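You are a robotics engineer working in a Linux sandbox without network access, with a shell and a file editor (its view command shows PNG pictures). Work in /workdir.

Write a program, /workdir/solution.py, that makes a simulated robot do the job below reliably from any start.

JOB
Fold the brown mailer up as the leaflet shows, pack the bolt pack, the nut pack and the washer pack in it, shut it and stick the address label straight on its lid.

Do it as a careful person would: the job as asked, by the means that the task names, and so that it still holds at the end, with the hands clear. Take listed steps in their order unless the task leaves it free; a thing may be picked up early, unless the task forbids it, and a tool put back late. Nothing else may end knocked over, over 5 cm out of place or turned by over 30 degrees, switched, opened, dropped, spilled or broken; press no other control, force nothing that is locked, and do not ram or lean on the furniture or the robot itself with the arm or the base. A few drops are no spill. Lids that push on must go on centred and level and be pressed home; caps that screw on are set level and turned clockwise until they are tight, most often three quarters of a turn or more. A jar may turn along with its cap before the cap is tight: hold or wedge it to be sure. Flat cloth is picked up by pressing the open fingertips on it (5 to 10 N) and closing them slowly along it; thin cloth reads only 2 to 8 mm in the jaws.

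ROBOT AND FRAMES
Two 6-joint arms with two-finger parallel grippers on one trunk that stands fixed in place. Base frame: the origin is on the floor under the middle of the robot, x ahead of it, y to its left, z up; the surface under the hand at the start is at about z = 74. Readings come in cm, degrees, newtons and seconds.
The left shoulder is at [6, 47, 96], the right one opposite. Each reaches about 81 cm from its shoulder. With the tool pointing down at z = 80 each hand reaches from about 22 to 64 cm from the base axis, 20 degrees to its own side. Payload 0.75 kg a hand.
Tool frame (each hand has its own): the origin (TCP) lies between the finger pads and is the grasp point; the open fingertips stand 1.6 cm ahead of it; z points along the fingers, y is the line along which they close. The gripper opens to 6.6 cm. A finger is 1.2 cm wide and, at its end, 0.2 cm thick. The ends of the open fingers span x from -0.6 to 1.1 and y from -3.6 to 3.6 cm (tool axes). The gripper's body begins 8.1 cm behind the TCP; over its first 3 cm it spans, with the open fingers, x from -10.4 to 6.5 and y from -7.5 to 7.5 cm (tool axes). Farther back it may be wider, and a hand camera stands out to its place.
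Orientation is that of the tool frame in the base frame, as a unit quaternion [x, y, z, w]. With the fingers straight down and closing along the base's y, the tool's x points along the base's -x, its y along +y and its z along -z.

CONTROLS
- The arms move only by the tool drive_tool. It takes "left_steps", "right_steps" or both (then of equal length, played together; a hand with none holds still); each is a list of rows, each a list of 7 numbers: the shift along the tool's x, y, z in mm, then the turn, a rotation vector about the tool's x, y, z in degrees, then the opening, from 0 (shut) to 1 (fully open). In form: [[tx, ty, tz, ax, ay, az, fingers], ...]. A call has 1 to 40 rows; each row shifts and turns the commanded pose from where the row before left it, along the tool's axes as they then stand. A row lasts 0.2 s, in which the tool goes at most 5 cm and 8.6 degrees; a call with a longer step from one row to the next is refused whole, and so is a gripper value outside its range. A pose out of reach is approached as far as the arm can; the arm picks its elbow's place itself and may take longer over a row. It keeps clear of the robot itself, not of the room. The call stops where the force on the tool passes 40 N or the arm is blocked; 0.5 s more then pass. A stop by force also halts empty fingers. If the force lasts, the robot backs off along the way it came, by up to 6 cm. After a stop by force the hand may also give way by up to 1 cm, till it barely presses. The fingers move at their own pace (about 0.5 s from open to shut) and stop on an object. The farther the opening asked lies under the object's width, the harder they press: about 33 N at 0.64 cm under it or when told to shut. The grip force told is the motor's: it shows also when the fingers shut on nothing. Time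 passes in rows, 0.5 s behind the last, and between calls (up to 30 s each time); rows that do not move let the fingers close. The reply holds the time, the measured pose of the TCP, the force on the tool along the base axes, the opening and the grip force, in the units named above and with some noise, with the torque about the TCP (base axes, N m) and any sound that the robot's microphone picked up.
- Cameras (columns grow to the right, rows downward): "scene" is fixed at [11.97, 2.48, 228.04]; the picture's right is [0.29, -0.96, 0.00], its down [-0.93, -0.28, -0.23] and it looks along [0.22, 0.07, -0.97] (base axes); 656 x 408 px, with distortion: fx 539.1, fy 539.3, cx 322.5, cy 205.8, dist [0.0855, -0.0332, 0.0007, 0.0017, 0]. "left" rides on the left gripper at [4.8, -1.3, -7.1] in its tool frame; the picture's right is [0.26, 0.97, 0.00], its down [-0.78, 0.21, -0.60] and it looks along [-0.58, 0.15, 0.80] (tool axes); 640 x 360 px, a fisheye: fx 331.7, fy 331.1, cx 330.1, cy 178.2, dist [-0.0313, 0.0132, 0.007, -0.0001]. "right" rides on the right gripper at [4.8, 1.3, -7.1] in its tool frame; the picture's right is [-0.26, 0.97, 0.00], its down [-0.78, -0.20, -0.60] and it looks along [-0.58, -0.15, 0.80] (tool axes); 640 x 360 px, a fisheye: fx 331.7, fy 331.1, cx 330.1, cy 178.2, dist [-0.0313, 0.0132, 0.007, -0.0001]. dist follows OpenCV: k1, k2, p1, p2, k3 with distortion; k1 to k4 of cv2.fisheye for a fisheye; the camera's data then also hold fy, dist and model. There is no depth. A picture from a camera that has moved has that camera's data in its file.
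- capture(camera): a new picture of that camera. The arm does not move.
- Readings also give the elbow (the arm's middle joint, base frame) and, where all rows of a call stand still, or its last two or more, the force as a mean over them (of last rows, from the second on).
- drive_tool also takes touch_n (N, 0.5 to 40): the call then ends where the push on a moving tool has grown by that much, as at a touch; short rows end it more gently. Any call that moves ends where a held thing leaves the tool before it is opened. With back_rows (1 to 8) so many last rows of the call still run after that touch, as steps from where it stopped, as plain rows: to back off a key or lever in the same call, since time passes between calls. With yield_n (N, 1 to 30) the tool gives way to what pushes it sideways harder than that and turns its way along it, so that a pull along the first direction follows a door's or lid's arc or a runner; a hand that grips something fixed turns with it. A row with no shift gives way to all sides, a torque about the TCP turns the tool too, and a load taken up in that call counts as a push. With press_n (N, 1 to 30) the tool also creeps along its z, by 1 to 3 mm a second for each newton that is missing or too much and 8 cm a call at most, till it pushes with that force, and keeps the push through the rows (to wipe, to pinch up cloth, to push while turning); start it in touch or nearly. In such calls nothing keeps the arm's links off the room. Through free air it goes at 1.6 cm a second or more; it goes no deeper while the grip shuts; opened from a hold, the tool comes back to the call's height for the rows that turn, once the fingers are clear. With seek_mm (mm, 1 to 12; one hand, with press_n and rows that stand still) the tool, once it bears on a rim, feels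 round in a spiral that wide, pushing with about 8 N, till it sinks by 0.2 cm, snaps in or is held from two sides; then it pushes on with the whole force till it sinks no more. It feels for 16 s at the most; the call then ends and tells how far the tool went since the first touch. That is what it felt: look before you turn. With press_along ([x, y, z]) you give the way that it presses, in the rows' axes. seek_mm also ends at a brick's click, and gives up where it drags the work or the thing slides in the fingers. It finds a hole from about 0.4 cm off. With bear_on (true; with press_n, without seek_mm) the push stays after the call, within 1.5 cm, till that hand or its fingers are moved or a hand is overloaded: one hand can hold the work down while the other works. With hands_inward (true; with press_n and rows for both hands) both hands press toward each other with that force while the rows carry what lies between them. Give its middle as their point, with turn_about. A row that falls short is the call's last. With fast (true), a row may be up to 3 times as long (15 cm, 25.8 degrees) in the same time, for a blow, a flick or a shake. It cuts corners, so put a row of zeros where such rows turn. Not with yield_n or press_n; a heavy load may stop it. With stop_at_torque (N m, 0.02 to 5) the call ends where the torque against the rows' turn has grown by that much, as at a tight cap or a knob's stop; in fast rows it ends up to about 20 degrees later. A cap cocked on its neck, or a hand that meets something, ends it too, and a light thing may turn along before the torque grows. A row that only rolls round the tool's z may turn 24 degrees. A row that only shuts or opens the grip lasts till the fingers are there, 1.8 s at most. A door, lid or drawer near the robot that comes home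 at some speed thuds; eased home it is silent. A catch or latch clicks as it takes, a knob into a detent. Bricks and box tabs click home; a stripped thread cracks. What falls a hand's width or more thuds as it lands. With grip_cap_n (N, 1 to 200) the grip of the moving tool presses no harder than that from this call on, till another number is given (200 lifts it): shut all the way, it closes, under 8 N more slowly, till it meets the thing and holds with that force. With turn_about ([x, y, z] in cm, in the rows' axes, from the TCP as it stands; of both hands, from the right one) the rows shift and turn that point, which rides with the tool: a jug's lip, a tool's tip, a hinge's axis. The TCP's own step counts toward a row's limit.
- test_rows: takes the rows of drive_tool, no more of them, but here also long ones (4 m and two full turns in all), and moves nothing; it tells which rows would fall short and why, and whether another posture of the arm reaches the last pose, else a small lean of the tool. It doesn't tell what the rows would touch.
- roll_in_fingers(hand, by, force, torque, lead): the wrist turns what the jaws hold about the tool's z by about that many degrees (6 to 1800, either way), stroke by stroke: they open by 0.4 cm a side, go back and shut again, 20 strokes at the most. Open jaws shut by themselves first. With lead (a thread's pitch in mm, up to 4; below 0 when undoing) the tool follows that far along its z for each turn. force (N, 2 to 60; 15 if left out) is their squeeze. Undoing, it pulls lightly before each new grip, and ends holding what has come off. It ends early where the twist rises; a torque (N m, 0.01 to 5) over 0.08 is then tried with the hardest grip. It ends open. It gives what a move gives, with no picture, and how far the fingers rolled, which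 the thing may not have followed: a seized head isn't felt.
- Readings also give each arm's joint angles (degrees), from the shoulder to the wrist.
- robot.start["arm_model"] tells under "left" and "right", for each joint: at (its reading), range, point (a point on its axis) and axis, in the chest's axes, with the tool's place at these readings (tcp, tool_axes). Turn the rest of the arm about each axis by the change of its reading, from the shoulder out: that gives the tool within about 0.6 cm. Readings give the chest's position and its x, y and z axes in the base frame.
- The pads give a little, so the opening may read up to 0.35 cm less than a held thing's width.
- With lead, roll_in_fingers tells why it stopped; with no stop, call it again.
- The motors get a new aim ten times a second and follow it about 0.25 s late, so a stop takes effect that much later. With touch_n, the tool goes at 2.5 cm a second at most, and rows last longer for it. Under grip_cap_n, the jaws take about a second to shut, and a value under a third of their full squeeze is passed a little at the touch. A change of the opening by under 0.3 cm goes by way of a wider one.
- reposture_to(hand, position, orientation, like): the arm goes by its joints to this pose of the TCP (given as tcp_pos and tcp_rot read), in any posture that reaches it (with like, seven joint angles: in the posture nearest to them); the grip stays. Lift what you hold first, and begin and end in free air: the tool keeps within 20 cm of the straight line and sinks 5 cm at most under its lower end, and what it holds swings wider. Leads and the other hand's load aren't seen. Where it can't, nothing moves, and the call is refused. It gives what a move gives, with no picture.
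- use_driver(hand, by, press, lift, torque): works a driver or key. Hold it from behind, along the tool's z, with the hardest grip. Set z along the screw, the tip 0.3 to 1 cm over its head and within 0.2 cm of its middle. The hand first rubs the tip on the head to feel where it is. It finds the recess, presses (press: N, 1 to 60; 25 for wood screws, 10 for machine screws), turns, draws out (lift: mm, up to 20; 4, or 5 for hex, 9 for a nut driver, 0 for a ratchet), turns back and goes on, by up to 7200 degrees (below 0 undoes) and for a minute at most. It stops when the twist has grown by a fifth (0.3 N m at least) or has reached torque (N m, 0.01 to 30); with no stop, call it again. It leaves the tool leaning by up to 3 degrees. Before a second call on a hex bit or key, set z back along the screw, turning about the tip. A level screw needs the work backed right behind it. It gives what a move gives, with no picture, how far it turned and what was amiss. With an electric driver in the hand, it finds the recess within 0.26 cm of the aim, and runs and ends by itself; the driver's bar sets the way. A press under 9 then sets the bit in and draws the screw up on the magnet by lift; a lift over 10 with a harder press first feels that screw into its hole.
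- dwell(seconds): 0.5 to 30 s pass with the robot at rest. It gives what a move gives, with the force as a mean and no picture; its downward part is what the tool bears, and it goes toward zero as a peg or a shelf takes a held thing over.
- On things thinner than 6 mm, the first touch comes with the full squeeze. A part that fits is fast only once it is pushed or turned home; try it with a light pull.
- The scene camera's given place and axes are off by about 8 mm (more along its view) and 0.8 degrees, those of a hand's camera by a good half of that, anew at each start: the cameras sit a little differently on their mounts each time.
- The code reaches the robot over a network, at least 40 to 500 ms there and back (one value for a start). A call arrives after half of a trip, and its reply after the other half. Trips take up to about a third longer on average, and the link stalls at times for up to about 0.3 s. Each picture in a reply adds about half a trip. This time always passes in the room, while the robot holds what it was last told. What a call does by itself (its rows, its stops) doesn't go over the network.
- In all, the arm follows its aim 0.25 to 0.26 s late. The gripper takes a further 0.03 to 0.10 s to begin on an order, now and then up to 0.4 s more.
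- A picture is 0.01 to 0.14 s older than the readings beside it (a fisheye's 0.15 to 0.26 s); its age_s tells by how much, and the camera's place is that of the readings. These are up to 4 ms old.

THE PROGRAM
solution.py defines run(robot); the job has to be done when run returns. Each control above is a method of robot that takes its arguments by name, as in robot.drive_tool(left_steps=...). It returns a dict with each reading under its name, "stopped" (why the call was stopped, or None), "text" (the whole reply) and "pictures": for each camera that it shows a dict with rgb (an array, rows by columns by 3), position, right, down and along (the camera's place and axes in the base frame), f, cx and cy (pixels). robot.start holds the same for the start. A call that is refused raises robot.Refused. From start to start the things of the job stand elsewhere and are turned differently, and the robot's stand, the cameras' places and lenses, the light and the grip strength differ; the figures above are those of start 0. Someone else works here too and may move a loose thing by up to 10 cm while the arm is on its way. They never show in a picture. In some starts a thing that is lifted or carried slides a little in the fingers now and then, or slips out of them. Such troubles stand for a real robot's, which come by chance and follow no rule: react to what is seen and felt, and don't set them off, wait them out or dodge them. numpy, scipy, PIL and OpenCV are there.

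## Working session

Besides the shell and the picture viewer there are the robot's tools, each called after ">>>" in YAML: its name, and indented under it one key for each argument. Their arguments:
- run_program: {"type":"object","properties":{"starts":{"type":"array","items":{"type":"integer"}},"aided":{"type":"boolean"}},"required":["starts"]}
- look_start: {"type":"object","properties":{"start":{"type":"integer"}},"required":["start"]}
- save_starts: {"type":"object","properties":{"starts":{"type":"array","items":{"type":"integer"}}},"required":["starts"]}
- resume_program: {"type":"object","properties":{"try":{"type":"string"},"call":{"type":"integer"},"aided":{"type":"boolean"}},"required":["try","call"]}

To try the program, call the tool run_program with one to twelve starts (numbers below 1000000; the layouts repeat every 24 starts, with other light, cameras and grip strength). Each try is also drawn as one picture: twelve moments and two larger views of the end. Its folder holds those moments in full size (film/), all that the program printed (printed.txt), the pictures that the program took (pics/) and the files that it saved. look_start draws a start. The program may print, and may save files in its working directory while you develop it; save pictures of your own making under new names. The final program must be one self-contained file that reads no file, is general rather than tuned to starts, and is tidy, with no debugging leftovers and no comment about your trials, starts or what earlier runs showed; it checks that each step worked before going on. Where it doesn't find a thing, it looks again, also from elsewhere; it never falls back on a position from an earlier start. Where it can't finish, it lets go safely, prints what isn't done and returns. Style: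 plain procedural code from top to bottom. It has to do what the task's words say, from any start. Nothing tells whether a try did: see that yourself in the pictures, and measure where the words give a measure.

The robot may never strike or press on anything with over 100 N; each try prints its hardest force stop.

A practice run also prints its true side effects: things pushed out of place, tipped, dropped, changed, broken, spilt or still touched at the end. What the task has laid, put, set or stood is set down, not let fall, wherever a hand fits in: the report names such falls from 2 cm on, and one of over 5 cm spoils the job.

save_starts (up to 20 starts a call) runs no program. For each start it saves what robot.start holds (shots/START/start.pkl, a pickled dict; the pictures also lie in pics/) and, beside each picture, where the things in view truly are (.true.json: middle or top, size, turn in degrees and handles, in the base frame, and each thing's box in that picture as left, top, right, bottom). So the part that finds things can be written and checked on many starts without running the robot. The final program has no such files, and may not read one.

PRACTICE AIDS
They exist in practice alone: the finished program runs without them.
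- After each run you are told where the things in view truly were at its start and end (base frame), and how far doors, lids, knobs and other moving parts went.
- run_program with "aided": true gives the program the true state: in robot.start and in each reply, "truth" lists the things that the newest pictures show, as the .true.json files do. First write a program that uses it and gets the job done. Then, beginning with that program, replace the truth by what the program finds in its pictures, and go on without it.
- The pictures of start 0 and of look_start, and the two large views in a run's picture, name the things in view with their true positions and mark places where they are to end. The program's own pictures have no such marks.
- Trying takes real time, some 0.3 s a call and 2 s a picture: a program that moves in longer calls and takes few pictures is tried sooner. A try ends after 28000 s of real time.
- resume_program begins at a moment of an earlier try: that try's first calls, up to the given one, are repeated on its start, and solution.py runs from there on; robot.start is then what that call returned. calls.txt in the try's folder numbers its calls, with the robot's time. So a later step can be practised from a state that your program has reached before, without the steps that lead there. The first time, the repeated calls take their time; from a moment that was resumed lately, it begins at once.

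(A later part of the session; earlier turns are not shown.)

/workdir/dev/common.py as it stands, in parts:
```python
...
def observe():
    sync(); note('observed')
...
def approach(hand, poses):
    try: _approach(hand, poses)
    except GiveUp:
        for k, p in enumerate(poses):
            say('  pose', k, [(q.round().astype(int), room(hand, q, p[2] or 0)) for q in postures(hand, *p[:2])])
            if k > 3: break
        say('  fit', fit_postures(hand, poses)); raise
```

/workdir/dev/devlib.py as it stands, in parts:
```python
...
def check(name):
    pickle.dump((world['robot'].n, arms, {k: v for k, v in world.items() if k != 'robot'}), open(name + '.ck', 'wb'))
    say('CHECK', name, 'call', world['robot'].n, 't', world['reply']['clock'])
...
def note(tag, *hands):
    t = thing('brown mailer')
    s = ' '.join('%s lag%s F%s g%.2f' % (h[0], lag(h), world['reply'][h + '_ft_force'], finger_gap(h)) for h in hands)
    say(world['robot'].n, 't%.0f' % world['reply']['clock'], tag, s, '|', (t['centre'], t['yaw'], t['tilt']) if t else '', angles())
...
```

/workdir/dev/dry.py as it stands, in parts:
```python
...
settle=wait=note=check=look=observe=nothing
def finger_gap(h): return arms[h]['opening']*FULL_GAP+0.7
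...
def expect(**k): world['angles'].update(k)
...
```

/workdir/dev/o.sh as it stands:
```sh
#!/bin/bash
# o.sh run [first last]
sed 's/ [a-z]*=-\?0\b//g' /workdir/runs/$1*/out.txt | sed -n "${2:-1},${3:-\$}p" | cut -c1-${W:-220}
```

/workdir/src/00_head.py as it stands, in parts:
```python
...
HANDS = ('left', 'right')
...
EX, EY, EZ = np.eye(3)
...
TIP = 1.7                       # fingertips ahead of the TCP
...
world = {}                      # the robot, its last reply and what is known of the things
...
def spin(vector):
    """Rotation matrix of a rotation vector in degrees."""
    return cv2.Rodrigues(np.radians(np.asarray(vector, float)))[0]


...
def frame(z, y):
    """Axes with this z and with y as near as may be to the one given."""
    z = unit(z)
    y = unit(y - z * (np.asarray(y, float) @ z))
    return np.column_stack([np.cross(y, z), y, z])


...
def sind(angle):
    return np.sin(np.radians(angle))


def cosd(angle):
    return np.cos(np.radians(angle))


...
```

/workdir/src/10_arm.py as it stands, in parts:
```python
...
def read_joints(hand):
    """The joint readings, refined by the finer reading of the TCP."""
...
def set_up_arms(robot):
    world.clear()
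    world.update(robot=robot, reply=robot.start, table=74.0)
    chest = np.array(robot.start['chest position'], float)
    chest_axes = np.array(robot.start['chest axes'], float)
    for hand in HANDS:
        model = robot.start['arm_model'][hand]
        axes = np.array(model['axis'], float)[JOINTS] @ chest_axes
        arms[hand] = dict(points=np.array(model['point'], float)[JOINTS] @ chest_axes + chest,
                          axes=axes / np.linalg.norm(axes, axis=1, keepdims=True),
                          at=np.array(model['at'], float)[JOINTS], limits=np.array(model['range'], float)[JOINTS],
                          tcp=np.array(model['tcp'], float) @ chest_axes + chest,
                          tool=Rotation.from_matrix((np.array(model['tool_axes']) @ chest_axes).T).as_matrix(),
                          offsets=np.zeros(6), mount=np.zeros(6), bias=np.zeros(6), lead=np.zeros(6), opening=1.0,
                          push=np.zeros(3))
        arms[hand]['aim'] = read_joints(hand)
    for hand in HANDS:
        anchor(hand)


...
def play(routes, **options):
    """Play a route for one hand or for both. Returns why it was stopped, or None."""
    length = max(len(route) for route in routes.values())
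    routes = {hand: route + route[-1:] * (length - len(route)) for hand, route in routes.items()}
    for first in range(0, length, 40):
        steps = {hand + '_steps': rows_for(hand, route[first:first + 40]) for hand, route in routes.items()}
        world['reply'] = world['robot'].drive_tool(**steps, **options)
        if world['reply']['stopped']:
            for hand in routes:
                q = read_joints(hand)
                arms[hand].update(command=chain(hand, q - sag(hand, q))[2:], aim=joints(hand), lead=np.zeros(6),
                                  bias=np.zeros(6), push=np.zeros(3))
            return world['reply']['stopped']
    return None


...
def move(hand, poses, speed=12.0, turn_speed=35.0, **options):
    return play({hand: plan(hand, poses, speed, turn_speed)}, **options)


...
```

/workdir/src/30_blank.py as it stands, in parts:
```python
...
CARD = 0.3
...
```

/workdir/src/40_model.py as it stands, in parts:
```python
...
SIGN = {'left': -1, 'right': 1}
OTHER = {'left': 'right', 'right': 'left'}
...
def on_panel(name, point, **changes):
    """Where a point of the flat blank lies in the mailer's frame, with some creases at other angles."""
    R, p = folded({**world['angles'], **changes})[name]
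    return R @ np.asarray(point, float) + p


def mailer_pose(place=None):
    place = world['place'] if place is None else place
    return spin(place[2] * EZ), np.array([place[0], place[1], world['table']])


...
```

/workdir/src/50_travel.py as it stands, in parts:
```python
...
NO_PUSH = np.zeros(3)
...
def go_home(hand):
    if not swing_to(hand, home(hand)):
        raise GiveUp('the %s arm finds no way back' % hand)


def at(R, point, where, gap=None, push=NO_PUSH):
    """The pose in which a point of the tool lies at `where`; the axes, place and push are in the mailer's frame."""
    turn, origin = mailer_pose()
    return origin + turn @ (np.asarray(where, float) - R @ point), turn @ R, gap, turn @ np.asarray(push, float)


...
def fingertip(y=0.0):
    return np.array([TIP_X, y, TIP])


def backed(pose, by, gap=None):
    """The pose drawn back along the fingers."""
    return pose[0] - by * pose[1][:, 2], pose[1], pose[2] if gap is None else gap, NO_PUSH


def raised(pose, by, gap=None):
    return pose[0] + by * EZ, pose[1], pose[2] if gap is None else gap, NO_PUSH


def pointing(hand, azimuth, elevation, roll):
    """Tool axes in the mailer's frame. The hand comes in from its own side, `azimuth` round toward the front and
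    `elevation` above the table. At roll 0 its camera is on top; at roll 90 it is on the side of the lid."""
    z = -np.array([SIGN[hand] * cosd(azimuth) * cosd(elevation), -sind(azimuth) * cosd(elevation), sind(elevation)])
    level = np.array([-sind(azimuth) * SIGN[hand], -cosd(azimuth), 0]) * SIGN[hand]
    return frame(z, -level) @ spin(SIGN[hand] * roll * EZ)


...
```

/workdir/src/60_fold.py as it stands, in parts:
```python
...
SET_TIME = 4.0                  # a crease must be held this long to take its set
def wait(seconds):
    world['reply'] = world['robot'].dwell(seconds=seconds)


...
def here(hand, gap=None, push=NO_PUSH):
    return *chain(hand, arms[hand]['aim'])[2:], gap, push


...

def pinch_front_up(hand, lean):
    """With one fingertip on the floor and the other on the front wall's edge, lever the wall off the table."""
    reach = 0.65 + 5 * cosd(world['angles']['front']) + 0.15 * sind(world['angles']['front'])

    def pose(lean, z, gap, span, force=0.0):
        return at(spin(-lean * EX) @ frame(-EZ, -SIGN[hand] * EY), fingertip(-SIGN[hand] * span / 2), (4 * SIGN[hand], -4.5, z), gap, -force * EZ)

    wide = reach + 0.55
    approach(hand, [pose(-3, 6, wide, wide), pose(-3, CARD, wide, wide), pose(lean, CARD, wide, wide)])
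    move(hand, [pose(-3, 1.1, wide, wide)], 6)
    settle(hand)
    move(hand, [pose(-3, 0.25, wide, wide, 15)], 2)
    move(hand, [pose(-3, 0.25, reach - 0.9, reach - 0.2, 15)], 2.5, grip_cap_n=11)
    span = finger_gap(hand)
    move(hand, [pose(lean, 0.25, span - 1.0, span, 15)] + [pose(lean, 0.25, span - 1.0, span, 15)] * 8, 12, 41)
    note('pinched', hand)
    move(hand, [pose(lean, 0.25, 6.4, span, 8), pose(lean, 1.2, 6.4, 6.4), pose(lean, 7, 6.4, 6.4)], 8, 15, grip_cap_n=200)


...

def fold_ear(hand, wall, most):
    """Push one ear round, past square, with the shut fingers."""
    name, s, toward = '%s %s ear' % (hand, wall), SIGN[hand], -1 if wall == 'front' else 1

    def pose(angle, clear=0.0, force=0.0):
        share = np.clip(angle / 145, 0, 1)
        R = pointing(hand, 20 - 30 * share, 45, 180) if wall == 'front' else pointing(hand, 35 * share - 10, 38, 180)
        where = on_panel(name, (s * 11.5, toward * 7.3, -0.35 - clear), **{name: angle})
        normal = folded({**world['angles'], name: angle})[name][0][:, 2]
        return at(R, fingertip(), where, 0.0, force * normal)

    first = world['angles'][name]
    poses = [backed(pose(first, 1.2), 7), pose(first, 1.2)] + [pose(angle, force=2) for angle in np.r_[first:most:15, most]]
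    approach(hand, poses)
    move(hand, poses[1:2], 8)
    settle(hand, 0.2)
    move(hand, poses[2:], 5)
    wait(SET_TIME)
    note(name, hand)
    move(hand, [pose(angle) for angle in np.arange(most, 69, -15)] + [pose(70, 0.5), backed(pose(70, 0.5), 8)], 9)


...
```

```bash
cd /workdir && ls runs/022_start20 runs/022_start20/film v && dev/o.sh 022 && cat dev/opt.py dev/off.py dev/mont.py
```

```text
runs/022_start20:
back.ck
calls.txt
film
film.png
front.ck
log.pkl
out.txt
pics
pinched.ck
printed.txt
solution.py

runs/022_start20/film:
00_41s.png
01_49s.png
02_57s.png
03_69s.png
04_75s.png
05_88s.png
06_94s.png
07_104s.png
08_113s.png
09_130s.png
10_139s.png
11_153s.png

v:
lf4.png
lf6.png
lf9.png
m.png
m2.png
sc0.png
sc1.png
sc2.png
sc3.png
35 t57 pinched l lag[-0.41 -0.   -0.22] F[-2.9, 1.3, 15.1] g4.75 | ([41.0, -0.8, 74.1], -88.0, 0) fw=25
36 t59 observed  | ([41.6, -1.0, 74.2], -89.0, 0) fw=8 low=1
42 t69 pinched l lag[-0.26 -0.08 -0.25] F[-0.9, -0.1, 18.8] g4.97 | ([41.5, -1.1, 74.1], -89.0, 0) fw=36 low=1
43 t71 observed  | ([41.9, -1.2, 74.2], -90.0, 0) fw=14 low=1
CHECK pinched call 43 t 71.0
52 t86 tipped r lag[-0.1  -0.01 -0.11] F[-2.6, -7.6, 10.0] g0.00 | ([41.9, -1.2, 75.1], -90.0, 10) fw=10 low=1
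53 t88 under l lag[ 0.46  0.34 -0.07] F[-9.5, 6.8, 3.5] g6.45 | ([41.7, -1.5, 75.4], -92.0, 14) fw=14 lbe=14 low=1
59 t97 held r lag[-0.14 -0.27 -0.2 ] F[-7.4, -10.3, 27.5] g0.00 l lag[ 0.04 -0.13 -0.29] F[-4.4, 3.4, -0.3] g6.48 | ([41.1, -2.6, 74.1], -92.0, 0) fw=14 bw=7 lbe=37 rfe=1
60 t99 arc l lag[ 0.02  0.33 -0.77] F[13.3, -3.4, -11.0] g6.51 | ([41.1, -2.6, 74.1], -92.0, 0) fw=14 bw=12 lbe=65 rfe=1
61 t100 arc l lag[-1.42 -1.2  -0.05] F[9.6, -4.5, -6.3] g6.43 | ([41.1, -2.6, 74.1], -92.0, 0) fw=14 bw=1 lbe=113 rfe=1 row=1
62 t102 arc l lag[-2.54 -1.34 -0.69] F[8.1, -4.4, -6.8] g6.43 | ([41.1, -2.6, 74.1], -92.0, 0) fw=14 lbe=57 rfe=1 row=1
63 t104 arc l lag[-2.79 -1.07 -1.28] F[8.1, -4.3, -5.9] g6.43 | ([41.1, -2.5, 74.1], -92.0, 0) fw=14 lbe=57 rfe=1 row=1
64 t104 arc l lag[-2.65 -1.07 -1.28] F[5.4, -3.3, -5.4] g6.43 | ([41.1, -2.5, 74.1], -92.0, 0) fw=14 lbe=57 rfe=1 row=1
65 t109 set l lag[-2.71 -1.1  -1.25] F[4.8, -2.9, -3.1] g6.43 r lag[-0.08 -0.2  -0.2 ] F[-5.6, -8.4, 26.3] g0.00 | ([41.1, -2.5, 74.1], -92.0, 0) fw=14 lbe=57 rfe=1 row=1
66 t113 observed  | ([41.1, -2.5, 74.1], -92.0, 0) fw=14 lbe=50 rfe=1 row=1
69 t117 observed  | ([41.9, -2.1, 74.1], -92.0, 0) fw=14 lbe=50 rfe=1
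CHECK back call 69 t 117.1
79 t137 lifted l lag[-1.07 -0.39 -0.68] F[-4.4, 2.6, -6.7] g2.70 | ([42.0, -2.0, 74.2], -92.0, 0) fw=31 rfe=1 rwt=1 riw=1
81 t144 set l lag[0.58 0.37 0.16] F[-7.6, 6.2, 5.1] g2.62 r lag[ 0.18  0.08 -0.21] F[-1.1, -0.6, 17.5] g0.00 | ([43.2, -1.7, 74.1], -99.0, 0) fw=122 rfe=1 rwt=1 riw=1
83 t150 observed  | ([43.0, -1.8, 74.2], -99.0, 0) fw=69 rfe=1 rwt=1 riw=1
CHECK front call 83 t 149.6
  pose 0 [(array([ 57,  18, 117, 154, -12,  -5]), (np.float64(4.822431929096691), 'front'))]
  pose 1 [(array([  56,   35,  106,  -42,    7, -170]), (np.float64(1.2007216773269875), 'table')), (array([ 56,  35, 106, 138,  -7,  10]), (np.float64(1.2006923471695417), 'table'))]
  pose 2 [(array([ 45,  27,  90,  28,  45, 128]), (np.float64(7.993111939371941), 'right front ear')), (array([  45,   27,   90, -152,  -45,  -52]), (np.float64(7.9931153702177955), 'right front ear'))]
  fit []
Traceback (most recent call last):
  File "solution.py", line 1000, in run
    try: main(px)
         ~~~~^^^^
  File "solution.py", line 1077, in main
    go_home('left'); grip_front('right'); observe()
                     ~~~~~~~~~~^^^^^^^^^
  File "solution.py", line 892, in grip_front
    approach(hand, poses)
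    ~~~~~~~~^^^^^^^^^^^^^
  File "solution.py", line 1064, in approach
    try: _approach(hand, poses)
         ~~~~~~~~~^^^^^^^^^^^^^
  File "solution.py", line 729, in approach
    raise GiveUp('the %s hand finds no way to %s' % (hand, np.round(poses[0][0], 1)))
<run_path>.GiveUp: the right hand finds no way to [33.3 -8.6 84.7]

exec(open('/workdir/dev/off.py').read()); exec(open('/workdir/dev/common.py').read())
load_start(20)
world.update(place=np.array([42,0,-90.]), angles=dict.fromkeys(CREASES, 0.0), obstacles={'trunk': (np.array([-10., 0, 60]), 0, np.array([26.5, 60, 23.5]))})
for h in HANDS: arms[h]['aim']=home(h)
def A(**k): return {**world['angles'], **{a.replace('_',' '):b for a,b in k.items()}}
def best_q(h,pose):
    qs=postures(h,*pose[:2])
    return min(qs,key=lambda q:abs(q[3])+10*max(0,20-abs(q[4]))) if qs else None
def rate(h,poses,angle_sets,other=None):
    """least room over poses (each with its list of angle sets)"""
    worst=(99,''); q=None
    for k,(pose,sets) in enumerate(zip(poses,angle_sets)):
        q=best_q(h,pose) if q is None else solve(h,*pose[:2],q)
        if q is None: return (-50,'reach%d'%k),None
        for a in sets:
            r=room(h,q,pose[2],False,a,other); worst=min(worst,(round(float(r[0]),1),r[1]+'@%d'%k))
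    return worst,q
def draw(items,angles,name='m'):
    """items: (hand,q,gap). three orthographic views in the mailer frame"""
    R,p=mailer_pose(); ims=[]
    for ax,ay in ((0,1),(0,2),(1,2)):
        im=np.full((420,500,3),255,np.uint8)
        def px(v): return (int(250+9*v[ax]),int((230 if ay==1 else 380)-9*v[ay]))
        if ay==2: cv2.line(im,(0,380),(500,380),(0,150,0))
        for (h,q,g),col in zip(items,((200,0,0),(0,0,200),(0,150,150),(150,0,150))):
            c,r=arm_balls(h,q,g)
            for ci,ri in zip((c-p)@R,r): cv2.circle(im,px(ci),int(9*ri),col,1)
        for n,(Rp,pp) in folded(angles).items():
            c=PANELS[n]['corners']; v=np.c_[c,np.full(len(c),.15)]@Rp.T+pp
            cv2.polylines(im,[np.array([px(x) for x in v])],True,(120,70,0),2)
        ims.append(im)
    show(np.hstack(ims),name)
# offline: load the library with a saved start
import pickle, glob, sys, numpy as np
src=''.join(open(f).read() for f in sorted(glob.glob('/workdir/src/[0-8]*.py')))+open('/workdir/dev/devlib.py').read()
exec(compile(src,'lib','exec'),globals())
class Fake:
    def __init__(s,start): s.start=start; s.Refused=Exception
    def reposture_to(s,**k): return s.start
def load_start(n): set_up_arms(Fake(pickle.load(open(f'/workdir/shots/{n}/start.pkl','rb'))))
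def load_ck(name):
    n,a,w=pickle.load(open('/workdir/runs/'+name+'.ck','rb')); arms.update(a); world.update(w)
def show(im,name='m'): cv2.imwrite(f'/workdir/v/{name}.png',np.ascontiguousarray(im[:,:,::-1]))
def load_log(run): return pickle.load(open(f'/workdir/runs/{run}/log.pkl','rb'))
def pics_of(log,cal=False):
    out=[]; last=log[0]['r']
    for l in log:
        if l['name']=='capture':
            c=l['k']['camera']; p=dict(l['r']['pictures'][c],camera=c,n=l['n'],truth=l['r'].get('truth'),cal=l['cal'],world=l['world'],reply=last)
            if c in HANDS:
                world['reply']=last; p['q']=read_joints(c)
            out.append(p)
        elif l['name']!='test_rows': last=l['r']
    return out
import sys, cv2, numpy as np, glob, os
def mont(files,out,cols=2,scale=1.0,flip=False):
    ims=[]
    for f in files:
        im=cv2.imread(f)
        if flip and 'scene' not in f: im=im[::-1,::-1].copy()
        im=cv2.resize(im,(int(640*scale),int(im.shape[0]*640*scale/im.shape[1])),interpolation=cv2.INTER_AREA if scale<1 else cv2.INTER_CUBIC)
        cv2.putText(im,os.path.basename(f)[:-4],(3,14),0,0.5,(0,255,255),1)
        ims.append(im)
    H=max(i.shape[0] for i in ims)
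    ims=[np.pad(i,((0,H-i.shape[0]),(0,0),(0,0))) for i in ims]
    while len(ims)%cols: ims.append(ims[0]*0)
    cv2.imwrite(out,np.vstack([np.hstack(ims[i:i+cols]) for i in range(0,len(ims),cols)]))
if __name__=='__main__':
    mont(sys.argv[4:],'/workdir/v/m.png',int(sys.argv[1]),float(sys.argv[2]),sys.argv[3]=='f')
```

View /workdir/start0/pics/000_scene.png

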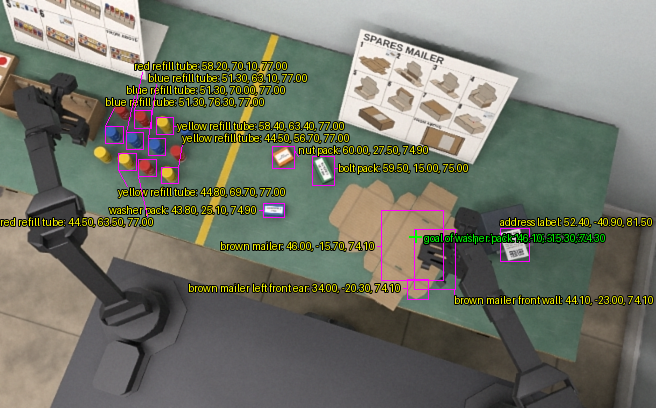

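View /workdir/runs/022_start20/film.png

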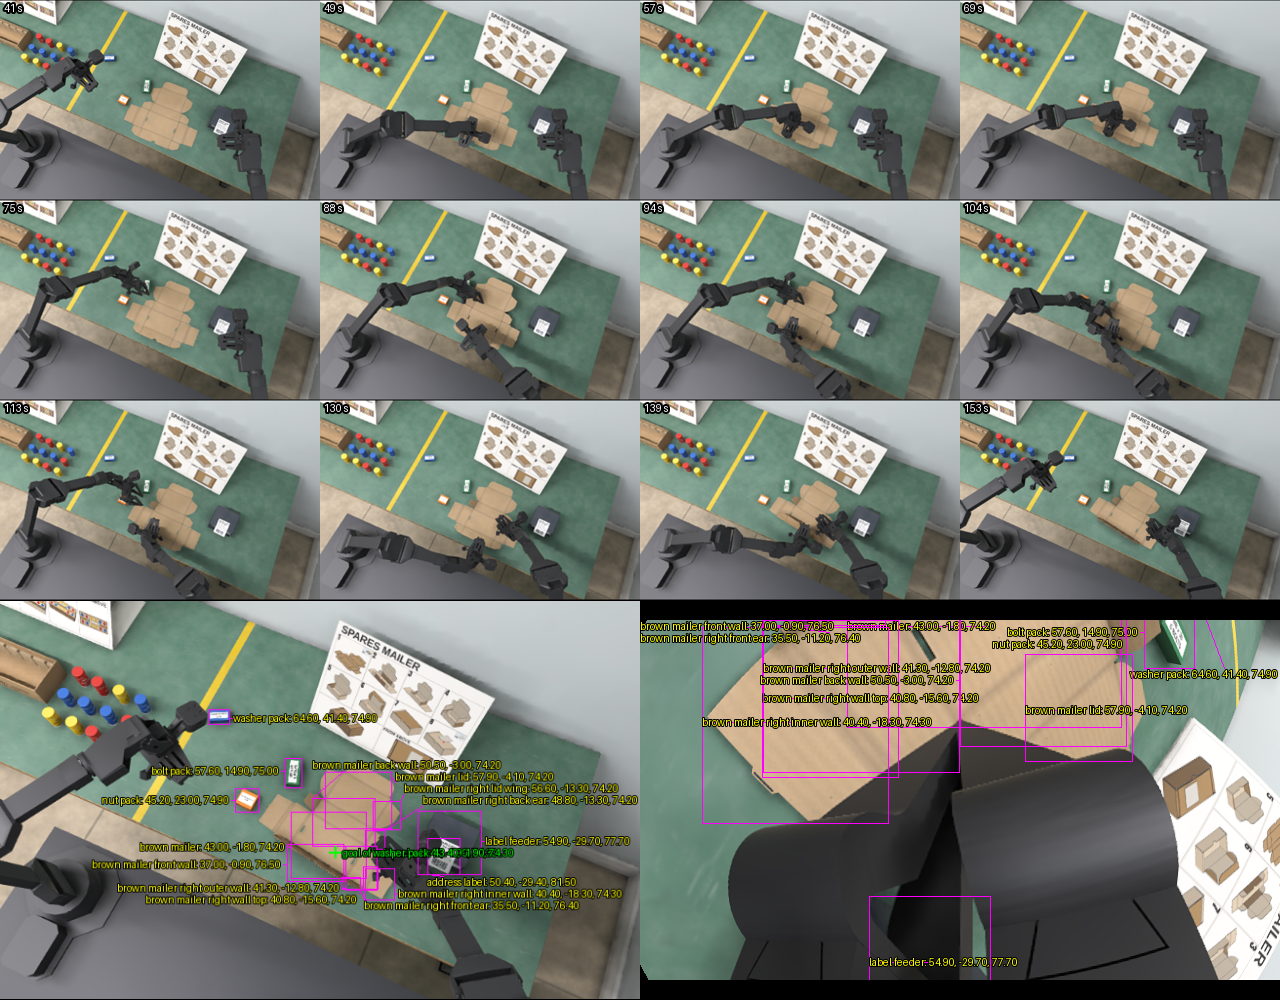

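View /workdir/v/lf6.png

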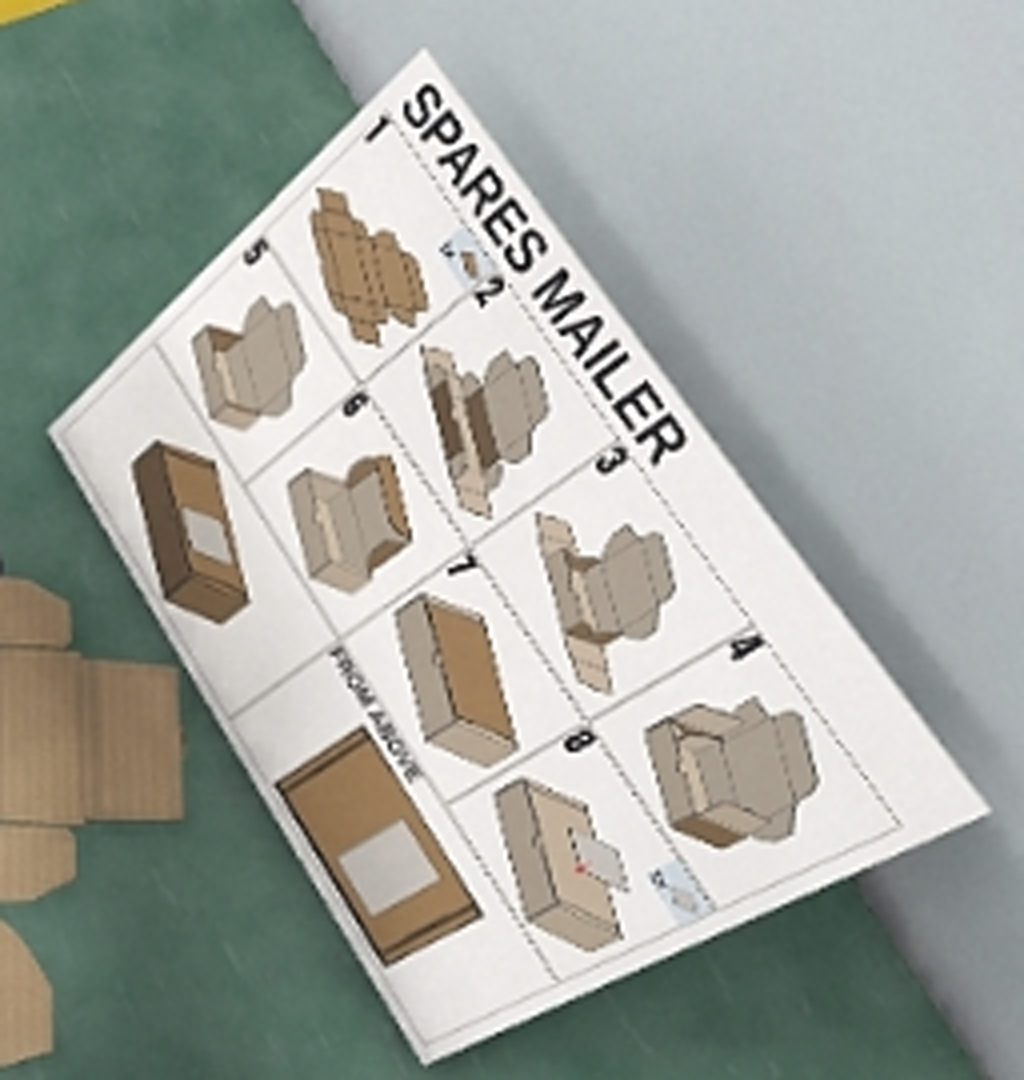

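```bash
cd /workdir && cat dev/e10.py; dev/o.sh 020; ls runs
```

```text
def pinch(h, X, lean0, lean1, a=0.65, f=15, cap=10):
    th = world['angles']['front']
    def P(lean, z, gap, cg, f=0): return at(spin(-lean * EX) @ frame(-EZ, -EY), fingertip(-cg / 2), (X, -5.15 + a, z), gap, (0, 0, -f))
    length = a + 5 * cosd(th) + 0.15 * sind(th)
    g = length + 0.55
    approach(h, [P(lean0, 5, g, g), P(lean0, .3, g, g), P(lean1, .3, g, g)])
    move(h, [P(lean0, 1.1, g, g)], 6); settle(h)
    move(h, [P(lean0, 0.25, g, g, f)], 2); note('down', h); say(where_is(h, fingertip(-g / 2)), where_is(h, fingertip(g / 2)))
    move(h, [P(lean0, 0.25, length - .9, length - .2, f)], 2.5, grip_cap_n=cap); note('closed', h)
    cg = finger_gap(h)
    for lean in np.linspace(lean0, lean1, 3)[1:]:
        move(h, [P(lean, 0.25, cg - 1.0, cg, f)], 12, 41); note('lean%d' % lean, h)
    move(h, [P(lean, 0.25, 6.4, 6.4, f), P(lean, 1.2, 6.4, 6.4), P(lean, 6, 6.4, 6.4)], 8, 15, grip_cap_n=200); note('open', h); sync()
def main(robot):
    pass
    h = 'right'
    go_home(h)
    RL = frame([sind(45), 0, -cosd(45)], EY); c = np.array([0.72, 0, 1.7])
    hold = [at(RL, c, (0, 3.6, 6), 3), at(RL, c, (0, 3.6, 1)), at(RL, c, (0, 3.6, .3), None, (0, 0, -20))]
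    report('left', hold); approach('left', hold)
    move('left', hold[1:2], 6); settle('left'); move('left', hold[2:], 2); note('held', 'left')
    RR = frame([0, sind(45), -cosd(45)], [0, -1, -1]); g = 2.6; c = fingertip(g / 2)
    def edge(a, depth): return at(RR, c, on_panel('front', (2, -10.15, 0), front=a) + depth * RR[:, 2] - 0.1 * EZ, g)
    def arc(a, r, f=0): return at(RR, c, on_panel('front', (2, -5.15 - r, -0.1), front=a), g, f * np.array([0, sind(a), cosd(a)]))
    th = world['angles']['front']
    d0 = min(1.8, (5 * sind(th) - .45) / sind(45))
    e = edge(th, d0); e0 = (e[0] - mailer_pose()[0] @ [0, 0.8, 0], *e[1:])
    poses = [raised(e0, 4), e0, e, edge(th + 15, d0), edge(max(45, th + 25), 1.8), arc(60, 3.3)]
    report(h, poses + [arc(150, 3.3)]); approach(h, poses + [arc(150, 3.3)])
    move(h, [raised(e0, 0.8)], 6); settle(h)
    for k, p in enumerate(poses[1:]): move(h, [p], 4); note('p%d' % k, h)
    move(h, [arc(60, 3.3, 6), arc(70, 3.3, 6), arc(80, 3.3, 6)], 5); note('80', h)
    check('up')
    def cycle(top, wait, back, r=3.3):
        move(h, [arc(a, r, 6) for a in np.arange(70, top + 1, 10)], 8); note('top%d' % top, h)
        if wait: world['reply'] = robot.dwell(seconds=wait); note('dwell%d' % wait, h)
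        move(h, [arc(a, r) for a in np.arange(top, back - 1, -10)], 8); note('back', h)
    cycle(100, 0, 40); cycle(100, 0, 40); cycle(100, 15, 40)
    world['reply'] = robot.dwell(seconds=8); note('rest')
    cycle(140, 0, 50); cycle(160, 0, 50); cycle(170, 3, 60); look(h)
 left room 2.0 floor at 7/8 [ 39.  48.  76.  60.  36. -98.] [ 39.  53.  77.  64.  38. -92.]
52 t82 held l lag[-0.09  0.22 -0.08] F[-6.0, 7.9, 27.2] g3.02 | ([41.6, -0.4, 74.1], -88.0, 0) fw=14 row=1
 right room 1.6 table at 2/8 [ 66.  43.  85. -65.  46.  19.] [ 75.  47.  93. -63.  49.  31.]
57 t90 p0 r lag[-0.14  0.07  0.12] F[-4.8, -7.1, 6.3] g2.65 | ([41.6, -0.5, 74.1], -88.0, 0) fw=6 row=1
58 t91 p1 r lag[-0.25  0.04 -0.09] F[-3.6, -7.7, 4.5] g2.65 | ([41.7, -0.5, 74.1], -88.0, 0) fw=12 row=1
59 t92 p2 r lag[-0.35  0.18 -0.49] F[1.2, 2.7, -8.2] g2.67 | ([41.7, -0.5, 74.1], -88.0, 0) fw=23 row=1
60 t92 p3 r lag[-0.98  0.28 -0.69] F[-3.6, -1.4, -8.0] g2.73 | ([41.7, -0.5, 74.1], -88.0, 0) fw=31 row=1
61 t94 p4 r lag[-1.28  0.28 -1.05] F[-4.4, -1.7, -9.9] g2.73 | ([41.7, -0.5, 74.1], -88.0, 0) fw=35 row=1
62 t95 80 r lag[ 0.16  0.12 -0.07] F[-7.5, -1.8, -5.9] g2.75 | ([41.9, -0.5, 74.1], -87.0, 0) fw=79 low=1 row=1
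CHECK up call 62 t 95.0
63 t96 top100 r lag[ 0.43 -0.04  0.05] F[-9.5, -6.6, 3.2] g2.70 | ([41.9, -0.5, 74.1], -87.0, 0) fw=102 low=1 row=1
64 t98 back r lag[ 0.04 -0.22 -0.19] F[-2.6, -5.8, 3.3] g2.65 | ([41.9, -0.5, 74.1], -87.0, 0) fw=50 low=1 row=1
65 t100 top100 r lag[ 0.39 -0.48 -0.36] F[-9.4, -8.9, 1.8] g2.73 | ([41.9, -0.5, 74.1], -87.0, 0) fw=102 low=1 row=1
66 t102 back r lag[ 0.14 -0.13 -0.06] F[0.4, -1.2, 3.5] g2.65 | ([41.9, -0.5, 74.1], -87.0, 0) fw=53 low=1 row=1
67 t104 top100 r lag[ 0.54 -0.62 -0.19] F[-10.0, -8.3, 2.3] g2.73 | ([41.9, -0.6, 74.1], -87.0, 0) fw=104 low=1 row=1
68 t120 dwell15 r lag[ 0.81 -0.66 -0.18] F[-6.8, -2.4, 0.3] g2.73 | ([41.9, -0.6, 74.1], -87.0, 0) fw=107 low=1
69 t122 back r lag[ 0.35 -0.01 -0.05] F[0.8, 1.0, 3.4] g2.65 | ([41.9, -0.6, 74.1], -87.0, 0) fw=63 low=1
70 t130 rest  | ([41.9, -0.6, 74.1], -87.0, 0) fw=63 low=1
71 t133 top140 r lag[ 0.17 -0.54 -0.15] F[-11.1, -12.3, 11.0] g2.62 | ([41.9, -0.6, 74.1], -87.0, 0) fw=138 lfe=-4 rfe=-4
72 t135 back r lag[ 0.28 -0.03  0.07] F[1.0, 1.8, 2.9] g2.65 | ([42.0, -0.6, 74.1], -87.0, 0) fw=72 lfe=-1 rfe=-1
   >> 73 ['stopped in row 11 (left hand): the force on the tool passed its limit at 40 N (the readings are from after the stop); the commanded pose is now the measured one']
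73 t138 STOP l lag[ 0.3   0.21 -0.04] F[-0.3, 0.8, 1.6] g3.00 r lag[ 0.19 -0.73  0.9 ] F[0.3, 1.8, 0.9] g2.59 | ([42.2, -0.5, 74.1], -87.0, 0) fw=142 lfe=-18 rfe=-18 row=1
Traceback (most recent call last):
  File "solution.py", line 813, in run
    try: main(px)
         ~~~~^^^^
  File "solution.py", line 905, in main
    cycle(140, 0, 50); cycle(160, 0, 50); cycle(170, 3, 60); look(h)
                       ~~~~~^^^^^^^^^^^^
  File "solution.py", line 900, in cycle
    move(h, [arc(a, r, 6) for a in np.arange(70, top + 1, 10)], 8); note('top%d' % top, h)
    ~~~~^^^^^^^^^^^^^^^^^^^^^^^^^^^^^^^^^^^^^^^^^^^^^^^^^^^^^^^^^^
  File "solution.py", line 252, in move
    return play({hand: plan(hand, poses, speed, turn_speed)}, **options)
  File "solution.py", line 208, in play
    world['reply'] = world['robot'].drive_tool(**steps, **options)
                     ~~~~~~~~~~~~~~~~~~~~~~~~~^^^^^^^^^^^^^^^^^^^^
  File "solution.py", line 779, in f
    if r.get('stopped') and not world.get('tolerate'): world['reply'] = r; note('STOP', *HANDS); raise GiveUp('force stop')
                                                                                                 ^^^^^^^^^^^^^^^^^^^^^^^^^^
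<run_path>.GiveUp: force stop

003_start9
004_start33
004_start9
005_start9
006_start13
006_start20
006_start44
007_start20
008_start20
009_start20
010_start20
011_start20
012_start20
013_start20
014_start20
015_start20
016_start20
017_start20
018_start20
019_start20
020_start20
021_start20
022_start20
```

```bash
cd /workdir && cat dev/e11.py; dev/o.sh 021; dev/o.sh 019 | head -30; python3 - <<'E'
import json
for t in json.load(open('/workdir/shots/20/pics/000_scene.true.json')) if False else []: print(t)
import glob
f=glob.glob('/workdir/shots/20/**/*scene*.true.json',recursive=True)
print(f)
d=json.load(open(f[0]))
for t in (d if isinstance(d,list) else d.get('things',[])):
    if 'tube' not in t['name']: print(t)
E
```

```text
def main(robot):
    h = 'right'
    RR = frame([0, sind(45), -cosd(45)], [0, -1, -1]); g = 2.6; c = fingertip(g / 2)
    def arc(a, r, f=0): return at(RR, c, on_panel('front', (2, -5.15 - r, -0.1), front=a), g, f * np.array([0, sind(a), cosd(a)]))
    def cycle(top, wait, back, r=3.3):
        move(h, [arc(a, r, 6) for a in np.arange(80, top + 1, 10)], 8); note('top%d' % top, h)
        for w in wait: world['reply'] = robot.dwell(seconds=w); note('dwell%d' % w, h)
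        move(h, [arc(a, r) for a in np.arange(top, back - 1, -10)], 8); note('back', h)
    cycle(120, [], 40); cycle(120, [5], 50); cycle(120, [10], 50); cycle(120, [20], 50); cycle(120, [30, 10], 60)
    world['reply'] = robot.dwell(seconds=10); note('rest')
63 t97 top120 r lag[ 0.25 -0.   -0.03] F[-8.2, -5.7, 4.6] g2.67 | ([41.9, -0.5, 74.1], -87.0, 0) fw=118 low=1 row=1
64 t99 back r lag[ 0.21 -0.02 -0.09] F[0.0, 1.2, 2.8] g2.65 | ([41.9, -0.5, 74.1], -87.0, 0) fw=60 low=1 row=1
65 t101 top120 r lag[ 0.45 -0.56 -0.55] F[-10.4, -9.2, 4.9] g2.70 | ([41.9, -0.5, 74.1], -87.0, 0) fw=126 low=1 row=1
66 t106 dwell5 r lag[ 0.56 -0.58 -0.58] F[-9.5, -7.5, 3.4] g2.73 | ([41.9, -0.6, 74.1], -87.0, 0) fw=127 low=1
67 t109 back r lag[ 0.07 -0.19 -0.31] F[2.0, 3.3, 0.8] g2.65 | ([41.9, -0.6, 74.1], -87.0, 0) fw=74 low=1
68 t111 top120 r lag[ 0.85 -0.78 -0.06] F[-7.9, -8.7, 4.2] g2.67 | ([41.9, -0.6, 74.1], -87.0, 0) fw=126 low=1
69 t121 dwell10 r lag[ 1.01 -0.79 -0.18] F[-6.0, -6.6, 3.1] g2.67 | ([41.9, -0.6, 74.1], -87.0, 0) fw=129
70 t124 back r lag[ 0.31 -0.01 -0.11] F[-0.6, -4.0, 2.6] g2.65 | ([41.9, -0.6, 74.1], -87.0, 0) fw=76
71 t126 top120 r lag[ 0.78 -0.61 -0.2 ] F[-8.0, -7.6, 4.4] g2.67 | ([41.9, -0.6, 74.1], -87.0, 0) fw=127
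72 t146 dwell20 r lag[ 0.98 -0.58 -0.3 ] F[-4.7, -2.9, 1.8] g2.67 | ([42.0, -0.6, 74.1], -87.0, 0) fw=130
73 t148 back r lag[ 0.21 -0.07 -0.25] F[1.2, 2.7, 1.8] g2.65 | ([42.0, -0.6, 74.1], -87.0, 0) fw=75
74 t150 top120 r lag[ 0.95 -0.88 -0.31] F[-7.4, -7.8, 5.4] g2.67 | ([42.0, -0.6, 74.1], -87.0, 0) fw=129
75 t181 dwell30 r lag[ 1.19 -0.87 -0.48] F[-4.8, -3.5, 2.9] g2.67 | ([42.0, -0.6, 74.1], -87.0, 0) fw=133
76 t191 dwell10 r lag[ 1.23 -0.87 -0.5 ] F[-4.6, -3.0, 2.6] g2.67 | ([42.0, -0.6, 74.1], -87.0, 0) fw=134
77 t194 back r lag[ 0.17 -0.16 -0.44] F[2.1, 5.0, -1.3] g2.65 | ([42.0, -0.6, 74.1], -87.0, 0) fw=80
78 t204 rest  | ([42.0, -0.6, 74.1], -87.0, 0) fw=78
 left room 2.0 floor at 7/8 [ 39.  48.  76.  60.  36. -98.] [ 39.  53.  77.  64.  38. -92.]
52 t82 held l lag[-0.13  0.23 -0.08] F[-6.2, 7.7, 26.5] g3.00 | ([41.6, -0.4, 74.1], -88.0, 0) fw=14 row=1
 right room 0.7 trunk at 0/9 [ 66.  40.  85. -65.  46.  19.] [ 78.  47.  95. -61.  51.  31.]
Traceback (most recent call last):
  File "solution.py", line 813, in run
    try: main(px)
         ~~~~^^^^
  File "solution.py", line 894, in main
    report(h, poses + [arc(150, 3.3)]); approach(h, poses + [arc(150, 3.3)])
                                        ~~~~~~~~^^^^^^^^^^^^^^^^^^^^^^^^^^^^
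  File "solution.py", line 729, in approach
    raise GiveUp('the %s hand finds no way to %s' % (hand, np.round(poses[0][0], 1)))
<run_path>.GiveUp: the right hand finds no way to [27.7 -2.6 80.7]

['/workdir/shots/20/pics/000_scene.true.json']
{'name': 'brown mailer', 'centre': [40.9, -0.7, 74.1], 'size': [17.1, 10.3, 0.3], 'yaw': -88.0, 'tilt': 0, 'foot_top_z': [74.0, 74.3], 'box': [290, 225, 367, 269]}
{'name': 'bolt pack', 'centre': [57.6, 14.9, 75.0], 'size': [7.6, 3.8, 2.0], 'yaw': 19.0, 'tilt': 0, 'foot_top_z': [74.0, 76.0], 'box': [292, 161, 309, 191]}
{'name': 'brown mailer inside', 'top': [41.3, -0.7, 74.3], 'size': [12.7, 7.6], 'yaw': -88.0}
{'name': 'nut pack', 'centre': [45.2, 23.0, 74.9], 'size': [4.8, 4.4, 1.8], 'yaw': 88.0, 'tilt': 0, 'foot_top_z': [74.0, 75.8], 'box': [243, 192, 265, 214]}
{'name': 'washer pack', 'centre': [64.6, 41.4, 74.9], 'size': [5.8, 3.2, 1.8], 'yaw': 117.0, 'tilt': 0, 'foot_top_z': [74.0, 75.8], 'box': [214, 111, 235, 126]}
{'name': 'address label', 'centre': [50.4, -29.4, 81.5], 'size': [5.6, 7.6, 0.0], 'yaw': -93.0, 'tilt': 0, 'foot_top_z': [81.5, 81.6], 'box': [437, 242, 471, 280]}
{'name': 'brown mailer right front ear', 'centre': [33.7, -11.4, 74.1], 'handles': [[34.1, -13.1, 74.1]], 'moves': 'turns', 'axis': [-1.0, -0.03, 0.0], 'pivot': [33.4, -9.2, 74.1], 'now': -0.0, 'shut_open': [90.0, 0.0]}
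{'name': 'brown mailer front wall', 'centre': [33.3, -0.9, 74.1], 'moves': 'turns', 'axis': [-0.03, 1.0, 0.0], 'pivot': [35.7, -0.9, 74.1], 'now': 0.0, 'shut_open': [90.0, 0.0], 'box': [283, 262, 336, 301]}
{'name': 'brown mailer left front ear', 'centre': [33.1, 9.5, 74.1], 'handles': [[33.4, 11.3, 74.1]], 'moves': 'turns', 'axis': [1.0, 0.03, 0.0], 'pivot': [32.9, 7.3, 74.1], 'now': -0.0, 'shut_open': [90.0, 0.0], 'box': [269, 256, 291, 279]}
{'name': 'brown mailer right outer wall', 'centre': [41.2, -11.8, 74.1], 'moves': 'turns', 'axis': [-1.0, -0.03, 0.0], 'pivot': [41.1, -9.3, 74.1], 'now': -0.0, 'shut_open': [90.0, 0.0], 'box': [360, 250, 386, 280]}
{'name': 'brown mailer left inner wall', 'centre': [40.4, 16.0, 74.1], 'handles': [[40.4, 17.7, 74.1]], 'moves': 'turns', 'axis': [1.0, 0.03, 0.0], 'pivot': [40.5, 13.5, 74.1], 'now': 0.0, 'shut_open': [90.0, 0.0], 'box': [254, 212, 286, 251]}
{'name': 'brown mailer left wall top', 'centre': [40.5, 13.2, 74.1], 'moves': 'turns', 'axis': [1.0, 0.03, 0.0], 'pivot': [40.5, 12.9, 74.1], 'now': -0.0, 'shut_open': [90.0, 0.0], 'box': [270, 219, 287, 252]}
{'name': 'brown mailer right wall top', 'centre': [41.3, -14.6, 74.1], 'moves': 'turns', 'axis': [-1.0, -0.03, 0.0], 'pivot': [41.3, -14.3, 74.1], 'now': -0.0, 'shut_open': [90.0, 0.0], 'box': [376, 258, 387, 282]}
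{'name': 'brown mailer left outer wall', 'centre': [40.6, 10.4, 74.1], 'moves': 'turns', 'axis': [1.0, 0.03, 0.0], 'pivot': [40.6, 7.9, 74.1], 'now': -0.0, 'shut_open': [90.0, 0.0], 'box': [271, 218, 306, 261]}
{'name': 'brown mailer right inner wall', 'centre': [41.3, -17.4, 74.1], 'handles': [[41.4, -19.1, 74.1]], 'moves': 'turns', 'axis': [-1.0, -0.03, 0.0], 'pivot': [41.3, -15.0, 74.1], 'now': 0.0, 'shut_open': [90.0, 0.0], 'box': [374, 259, 405, 300]}
{'name': 'brown mailer right back ear', 'centre': [48.7, -11.0, 74.1], 'handles': [[48.3, -12.7, 74.1]], 'moves': 'turns', 'axis': [-1.0, -0.03, 0.0], 'pivot': [48.8, -8.7, 74.1], 'now': 0.0, 'shut_open': [90.0, 0.0], 'box': [366, 233, 387, 255]}
```

```bash
cd /workdir && cp src/60_fold.py dev/old_60_fold.txt && python3 - <<'E'
s=open('src/60_fold.py').read()
a=s.index('def pinch_front_up'); b=s.index('def fold_ear')
new='''def across_wall(hand, plane, slope):
    """Tool axes for jaws astride a plane through the X axis, `plane` degrees up from the front. Within that plane
    the fingers rise by `slope` toward the hand's own side."""
    return spin((90 - plane) * EX) @ pointing(hand, 0, slope, 180)


def shifted(pose, by, turn=NO_PUSH, about=NO_PUSH):
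    """The pose turned about a point and shifted, all in the mailer's frame."""
    axes, origin = mailer_pose()
    turn, about = spin(axes @ turn), origin + axes @ about
    return about + turn @ (pose[0] - about) + axes @ by, turn @ pose[1], *pose[2:]


def pinch_front_up(hand, lean):
    """With one fingertip on the floor and the other on the front wall's edge, lever the wall off the table."""
    s = SIGN[hand]
    reach = 0.65 + 5 * cosd(world['angles']['front']) + 0.15 * sind(world['angles']['front'])

    def pose(lean, z, gap, span, force=0.0):
        return at(across_wall(hand, 90 + lean, 72), np.array([0.72, -s * span / 2, TIP]), (4 * s, -4.5, z), gap, -force * EZ)

    wide = reach + 0.55
    approach(hand, [pose(-3, 6, wide, wide), pose(-3, CARD, wide, wide), pose(lean, CARD, wide, wide)])
    move(hand, [pose(-3, 1.1, wide, wide)], 6)
    settle(hand)
    move(hand, [pose(-3, 0.25, wide, wide, 15)], 2)
    move(hand, [pose(-3, 0.25, reach - 0.9, reach - 0.2, 15)], 2.5, grip_cap_n=11)
    span = finger_gap(hand)
    note('closed', hand)
    move(hand, [pose(angle, 0.25, span - 1.0, span, 15) for angle in np.linspace(-3, lean, 4)[1:]] + [pose(lean, 0.25, span - 1.0, span, 15)] * 10, 12, 41)
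    note('pinched', hand)
    move(hand, [pose(lean, 0.25, 6.4, span, 8), pose(lean, 1.2, 6.4, 6.4), pose(lean, 7, 6.4, 6.4)], 8, 15, grip_cap_n=200)


GRIPS = {'front': (60, 3.5, 2.3), 'back': (38, 6.3, 2.6)}       # the fingers' slope, X and distance from the crease


def wall_grip(hand, wall, angle, gap=0.0, force=0.0):
    """The pose in which a hand holds the front or the back wall at this angle."""
    slope, X, up = GRIPS[wall]
    toward = -1 if wall == 'front' else 1
    where = on_panel(wall, (X * SIGN[hand], toward * (5.15 + up), CARD / 2), **{wall: angle})
    return at(across_wall(hand, angle if wall == 'front' else 180 - angle, slope), fingertip(), where, gap, -force * EZ)


def overfold(hand, wall, first, most):
    """Turn the gripped wall well past upright, let the crease take its set and bring the wall back."""
    for angle in np.linspace(first, most, 4):
        move(hand, [wall_grip(hand, wall, a, force=6) for a in np.linspace(first, angle, 4)[1:]], 8)
        first = angle
        note('over %d' % angle, hand)
    wait(SET_TIME)
    note('set', hand)
    move(hand, [wall_grip(hand, wall, angle, force=4) for angle in np.linspace(most, 80, 6)], 8)
    note('back', hand)


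def raise_front_wall(hand, most):
    """Get a finger under the front wall, grip the wall and fold it."""
    s, first = SIGN[hand], world['angles']['front']
    R, tip = across_wall(hand, 48, GRIPS['front'][0]), fingertip(2.0 * s)
    depth = min(2.7, (5 * sind(first) - 0.7) / sind(48))
    edge = on_panel('front', ((GRIPS['front'][1] + 1.5) * s, -10.15, 0))
    under = at(R, tip, edge + depth / sind(GRIPS['front'][0]) * R[:, 2], 4.0)
    before = shifted(under, -2.5 * EY)
    poses = [raised(before, 5), raised(before, 0.6), before, under, wall_grip(hand, 'front', 48)]
    approach(hand, poses + [wall_grip(hand, 'front', angle) for angle in np.linspace(48, most, 8)])
    move(hand, poses[1:2], 6)
    settle(hand)
    move(hand, poses[2:4], 4)
    note('under', hand)
    move(hand, poses[4:] * 4, 2)
    note('gripped', hand)
    overfold(hand, 'front', 48, most)


def raise_back_wall(hand, most):
    """The other hand tips the blank up by its front wall; this one grips the back wall and folds it."""
    holder, tilt = OTHER[hand], 28

    def tipped(pose, by):
        return shifted(pose, 3 * EZ, by * EX, -5.15 * EY)

    grip = tipped(wall_grip(hand, 'back', 0, 5.0), tilt - 3)
    poses = [shifted(grip, 10 * SIGN[hand] * EX), grip]
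    approach(hand, poses + [wall_grip(hand, 'back', angle) for angle in np.linspace(60, most, 8)])
    move(holder, [tipped(wall_grip(holder, 'front', 77), tilt)], 6)
    note('tipped', holder)
    move(hand, [grip], 7)
    move(hand, [here(hand, 0.0)] * 5)
    note('gripped', hand, holder)
    move(holder, [here(holder, 3.0)] * 3 + [backed(here(holder, 3.0), 6)], 8)
    note('released', hand, holder)
    move(hand, [raised(wall_grip(hand, 'back', 50), 2), wall_grip(hand, 'back', 60)], 6)
    world['angles']['back'] = 60
    go_home(holder)
    overfold(hand, 'back', 60, most)


'''
open('src/60_fold.py','w').write(s[:a]+new+s[b:])
s=open('src/10_arm.py').read()
s=s.replace("""            for hand in routes:
                q = read_joints(hand)""","""            for hand in HANDS:
                q = read_joints(hand)""")
open('src/10_arm.py','w').write(s)
E
cat > dev/e13.py <<'E'
def main(robot):
    pinch_front_up('right', 42); observe(); expect(front=24)
    check('pinched')
    raise_front_wall('right', 132); expect(front=77); observe(); check('front')
    raise_back_wall('left', 132); expect(back=77); observe(); check('back')
E
python3 dev/dry.py e13.py 41
```

```text
r swing_to pinch_front_up 11 [ 55  32  93  13  39 -45] q4min 38 
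r swing_to raise_front_wall 15 [ 68  26 121  58 -25 -98] q4min 0 
r raise_front_wall raise_front_wall 5 [ 64  37 116  43 -27 -85] q4min 26 front 0.1
r overfold raise_front_wall 4 [ 64  37 116  43 -27 -85] q4min 26 front 0.4
r overfold raise_front_wall 6 [ 53  34 106  42  11 -81] q4min 1 
  pose 0 [(array([ 14,  64,  56,  66,  99, -56]), (np.float64(4.205364990473063), 'table')), (array([  14,   64,   56, -114, -100,  124]), (np.float64(4.205365223290064), 'table'))]
  pose 1 []
  pose 2 [(array([ 26,  61,  64,  65,  69, -82]), (np.float64(1.7239756651890903), 'back')), (array([  26,   61,   64, -115,  -69,   98]), (np.float64(1.723978006587632), 'back'))]
  pose 3 [(array([ 28,  55,  74,  67,  60, -94]), (np.float64(1.9310273249497842), 'back')), (array([  28,   55,   74, -113,  -60,   86]), (np.float64(1.9310302383813567), 'back'))]
  pose 4 [(array([  29,   51,   82,   72,   51, -107]), (np.float64(2.0663721739731673), 'back')), (array([  29,   51,   82, -108,  -51,   73]), (np.float64(2.0663754961047576), 'back'))]
  fit []Traceback (most recent call last):
  File "/workdir/dev/dry.py", line 27, in <module>
    main(None); print('time',world['rows']*.2)
    ~~~~^^^^^^
  File "<string>", line 5, in main
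  File "lib", line 890, in raise_back_wall
  File "<string>", line 61, in approach
  File "lib", line 729, in approach
GiveUp: the left hand finds no way to [48.6 17.5 83.1]
```

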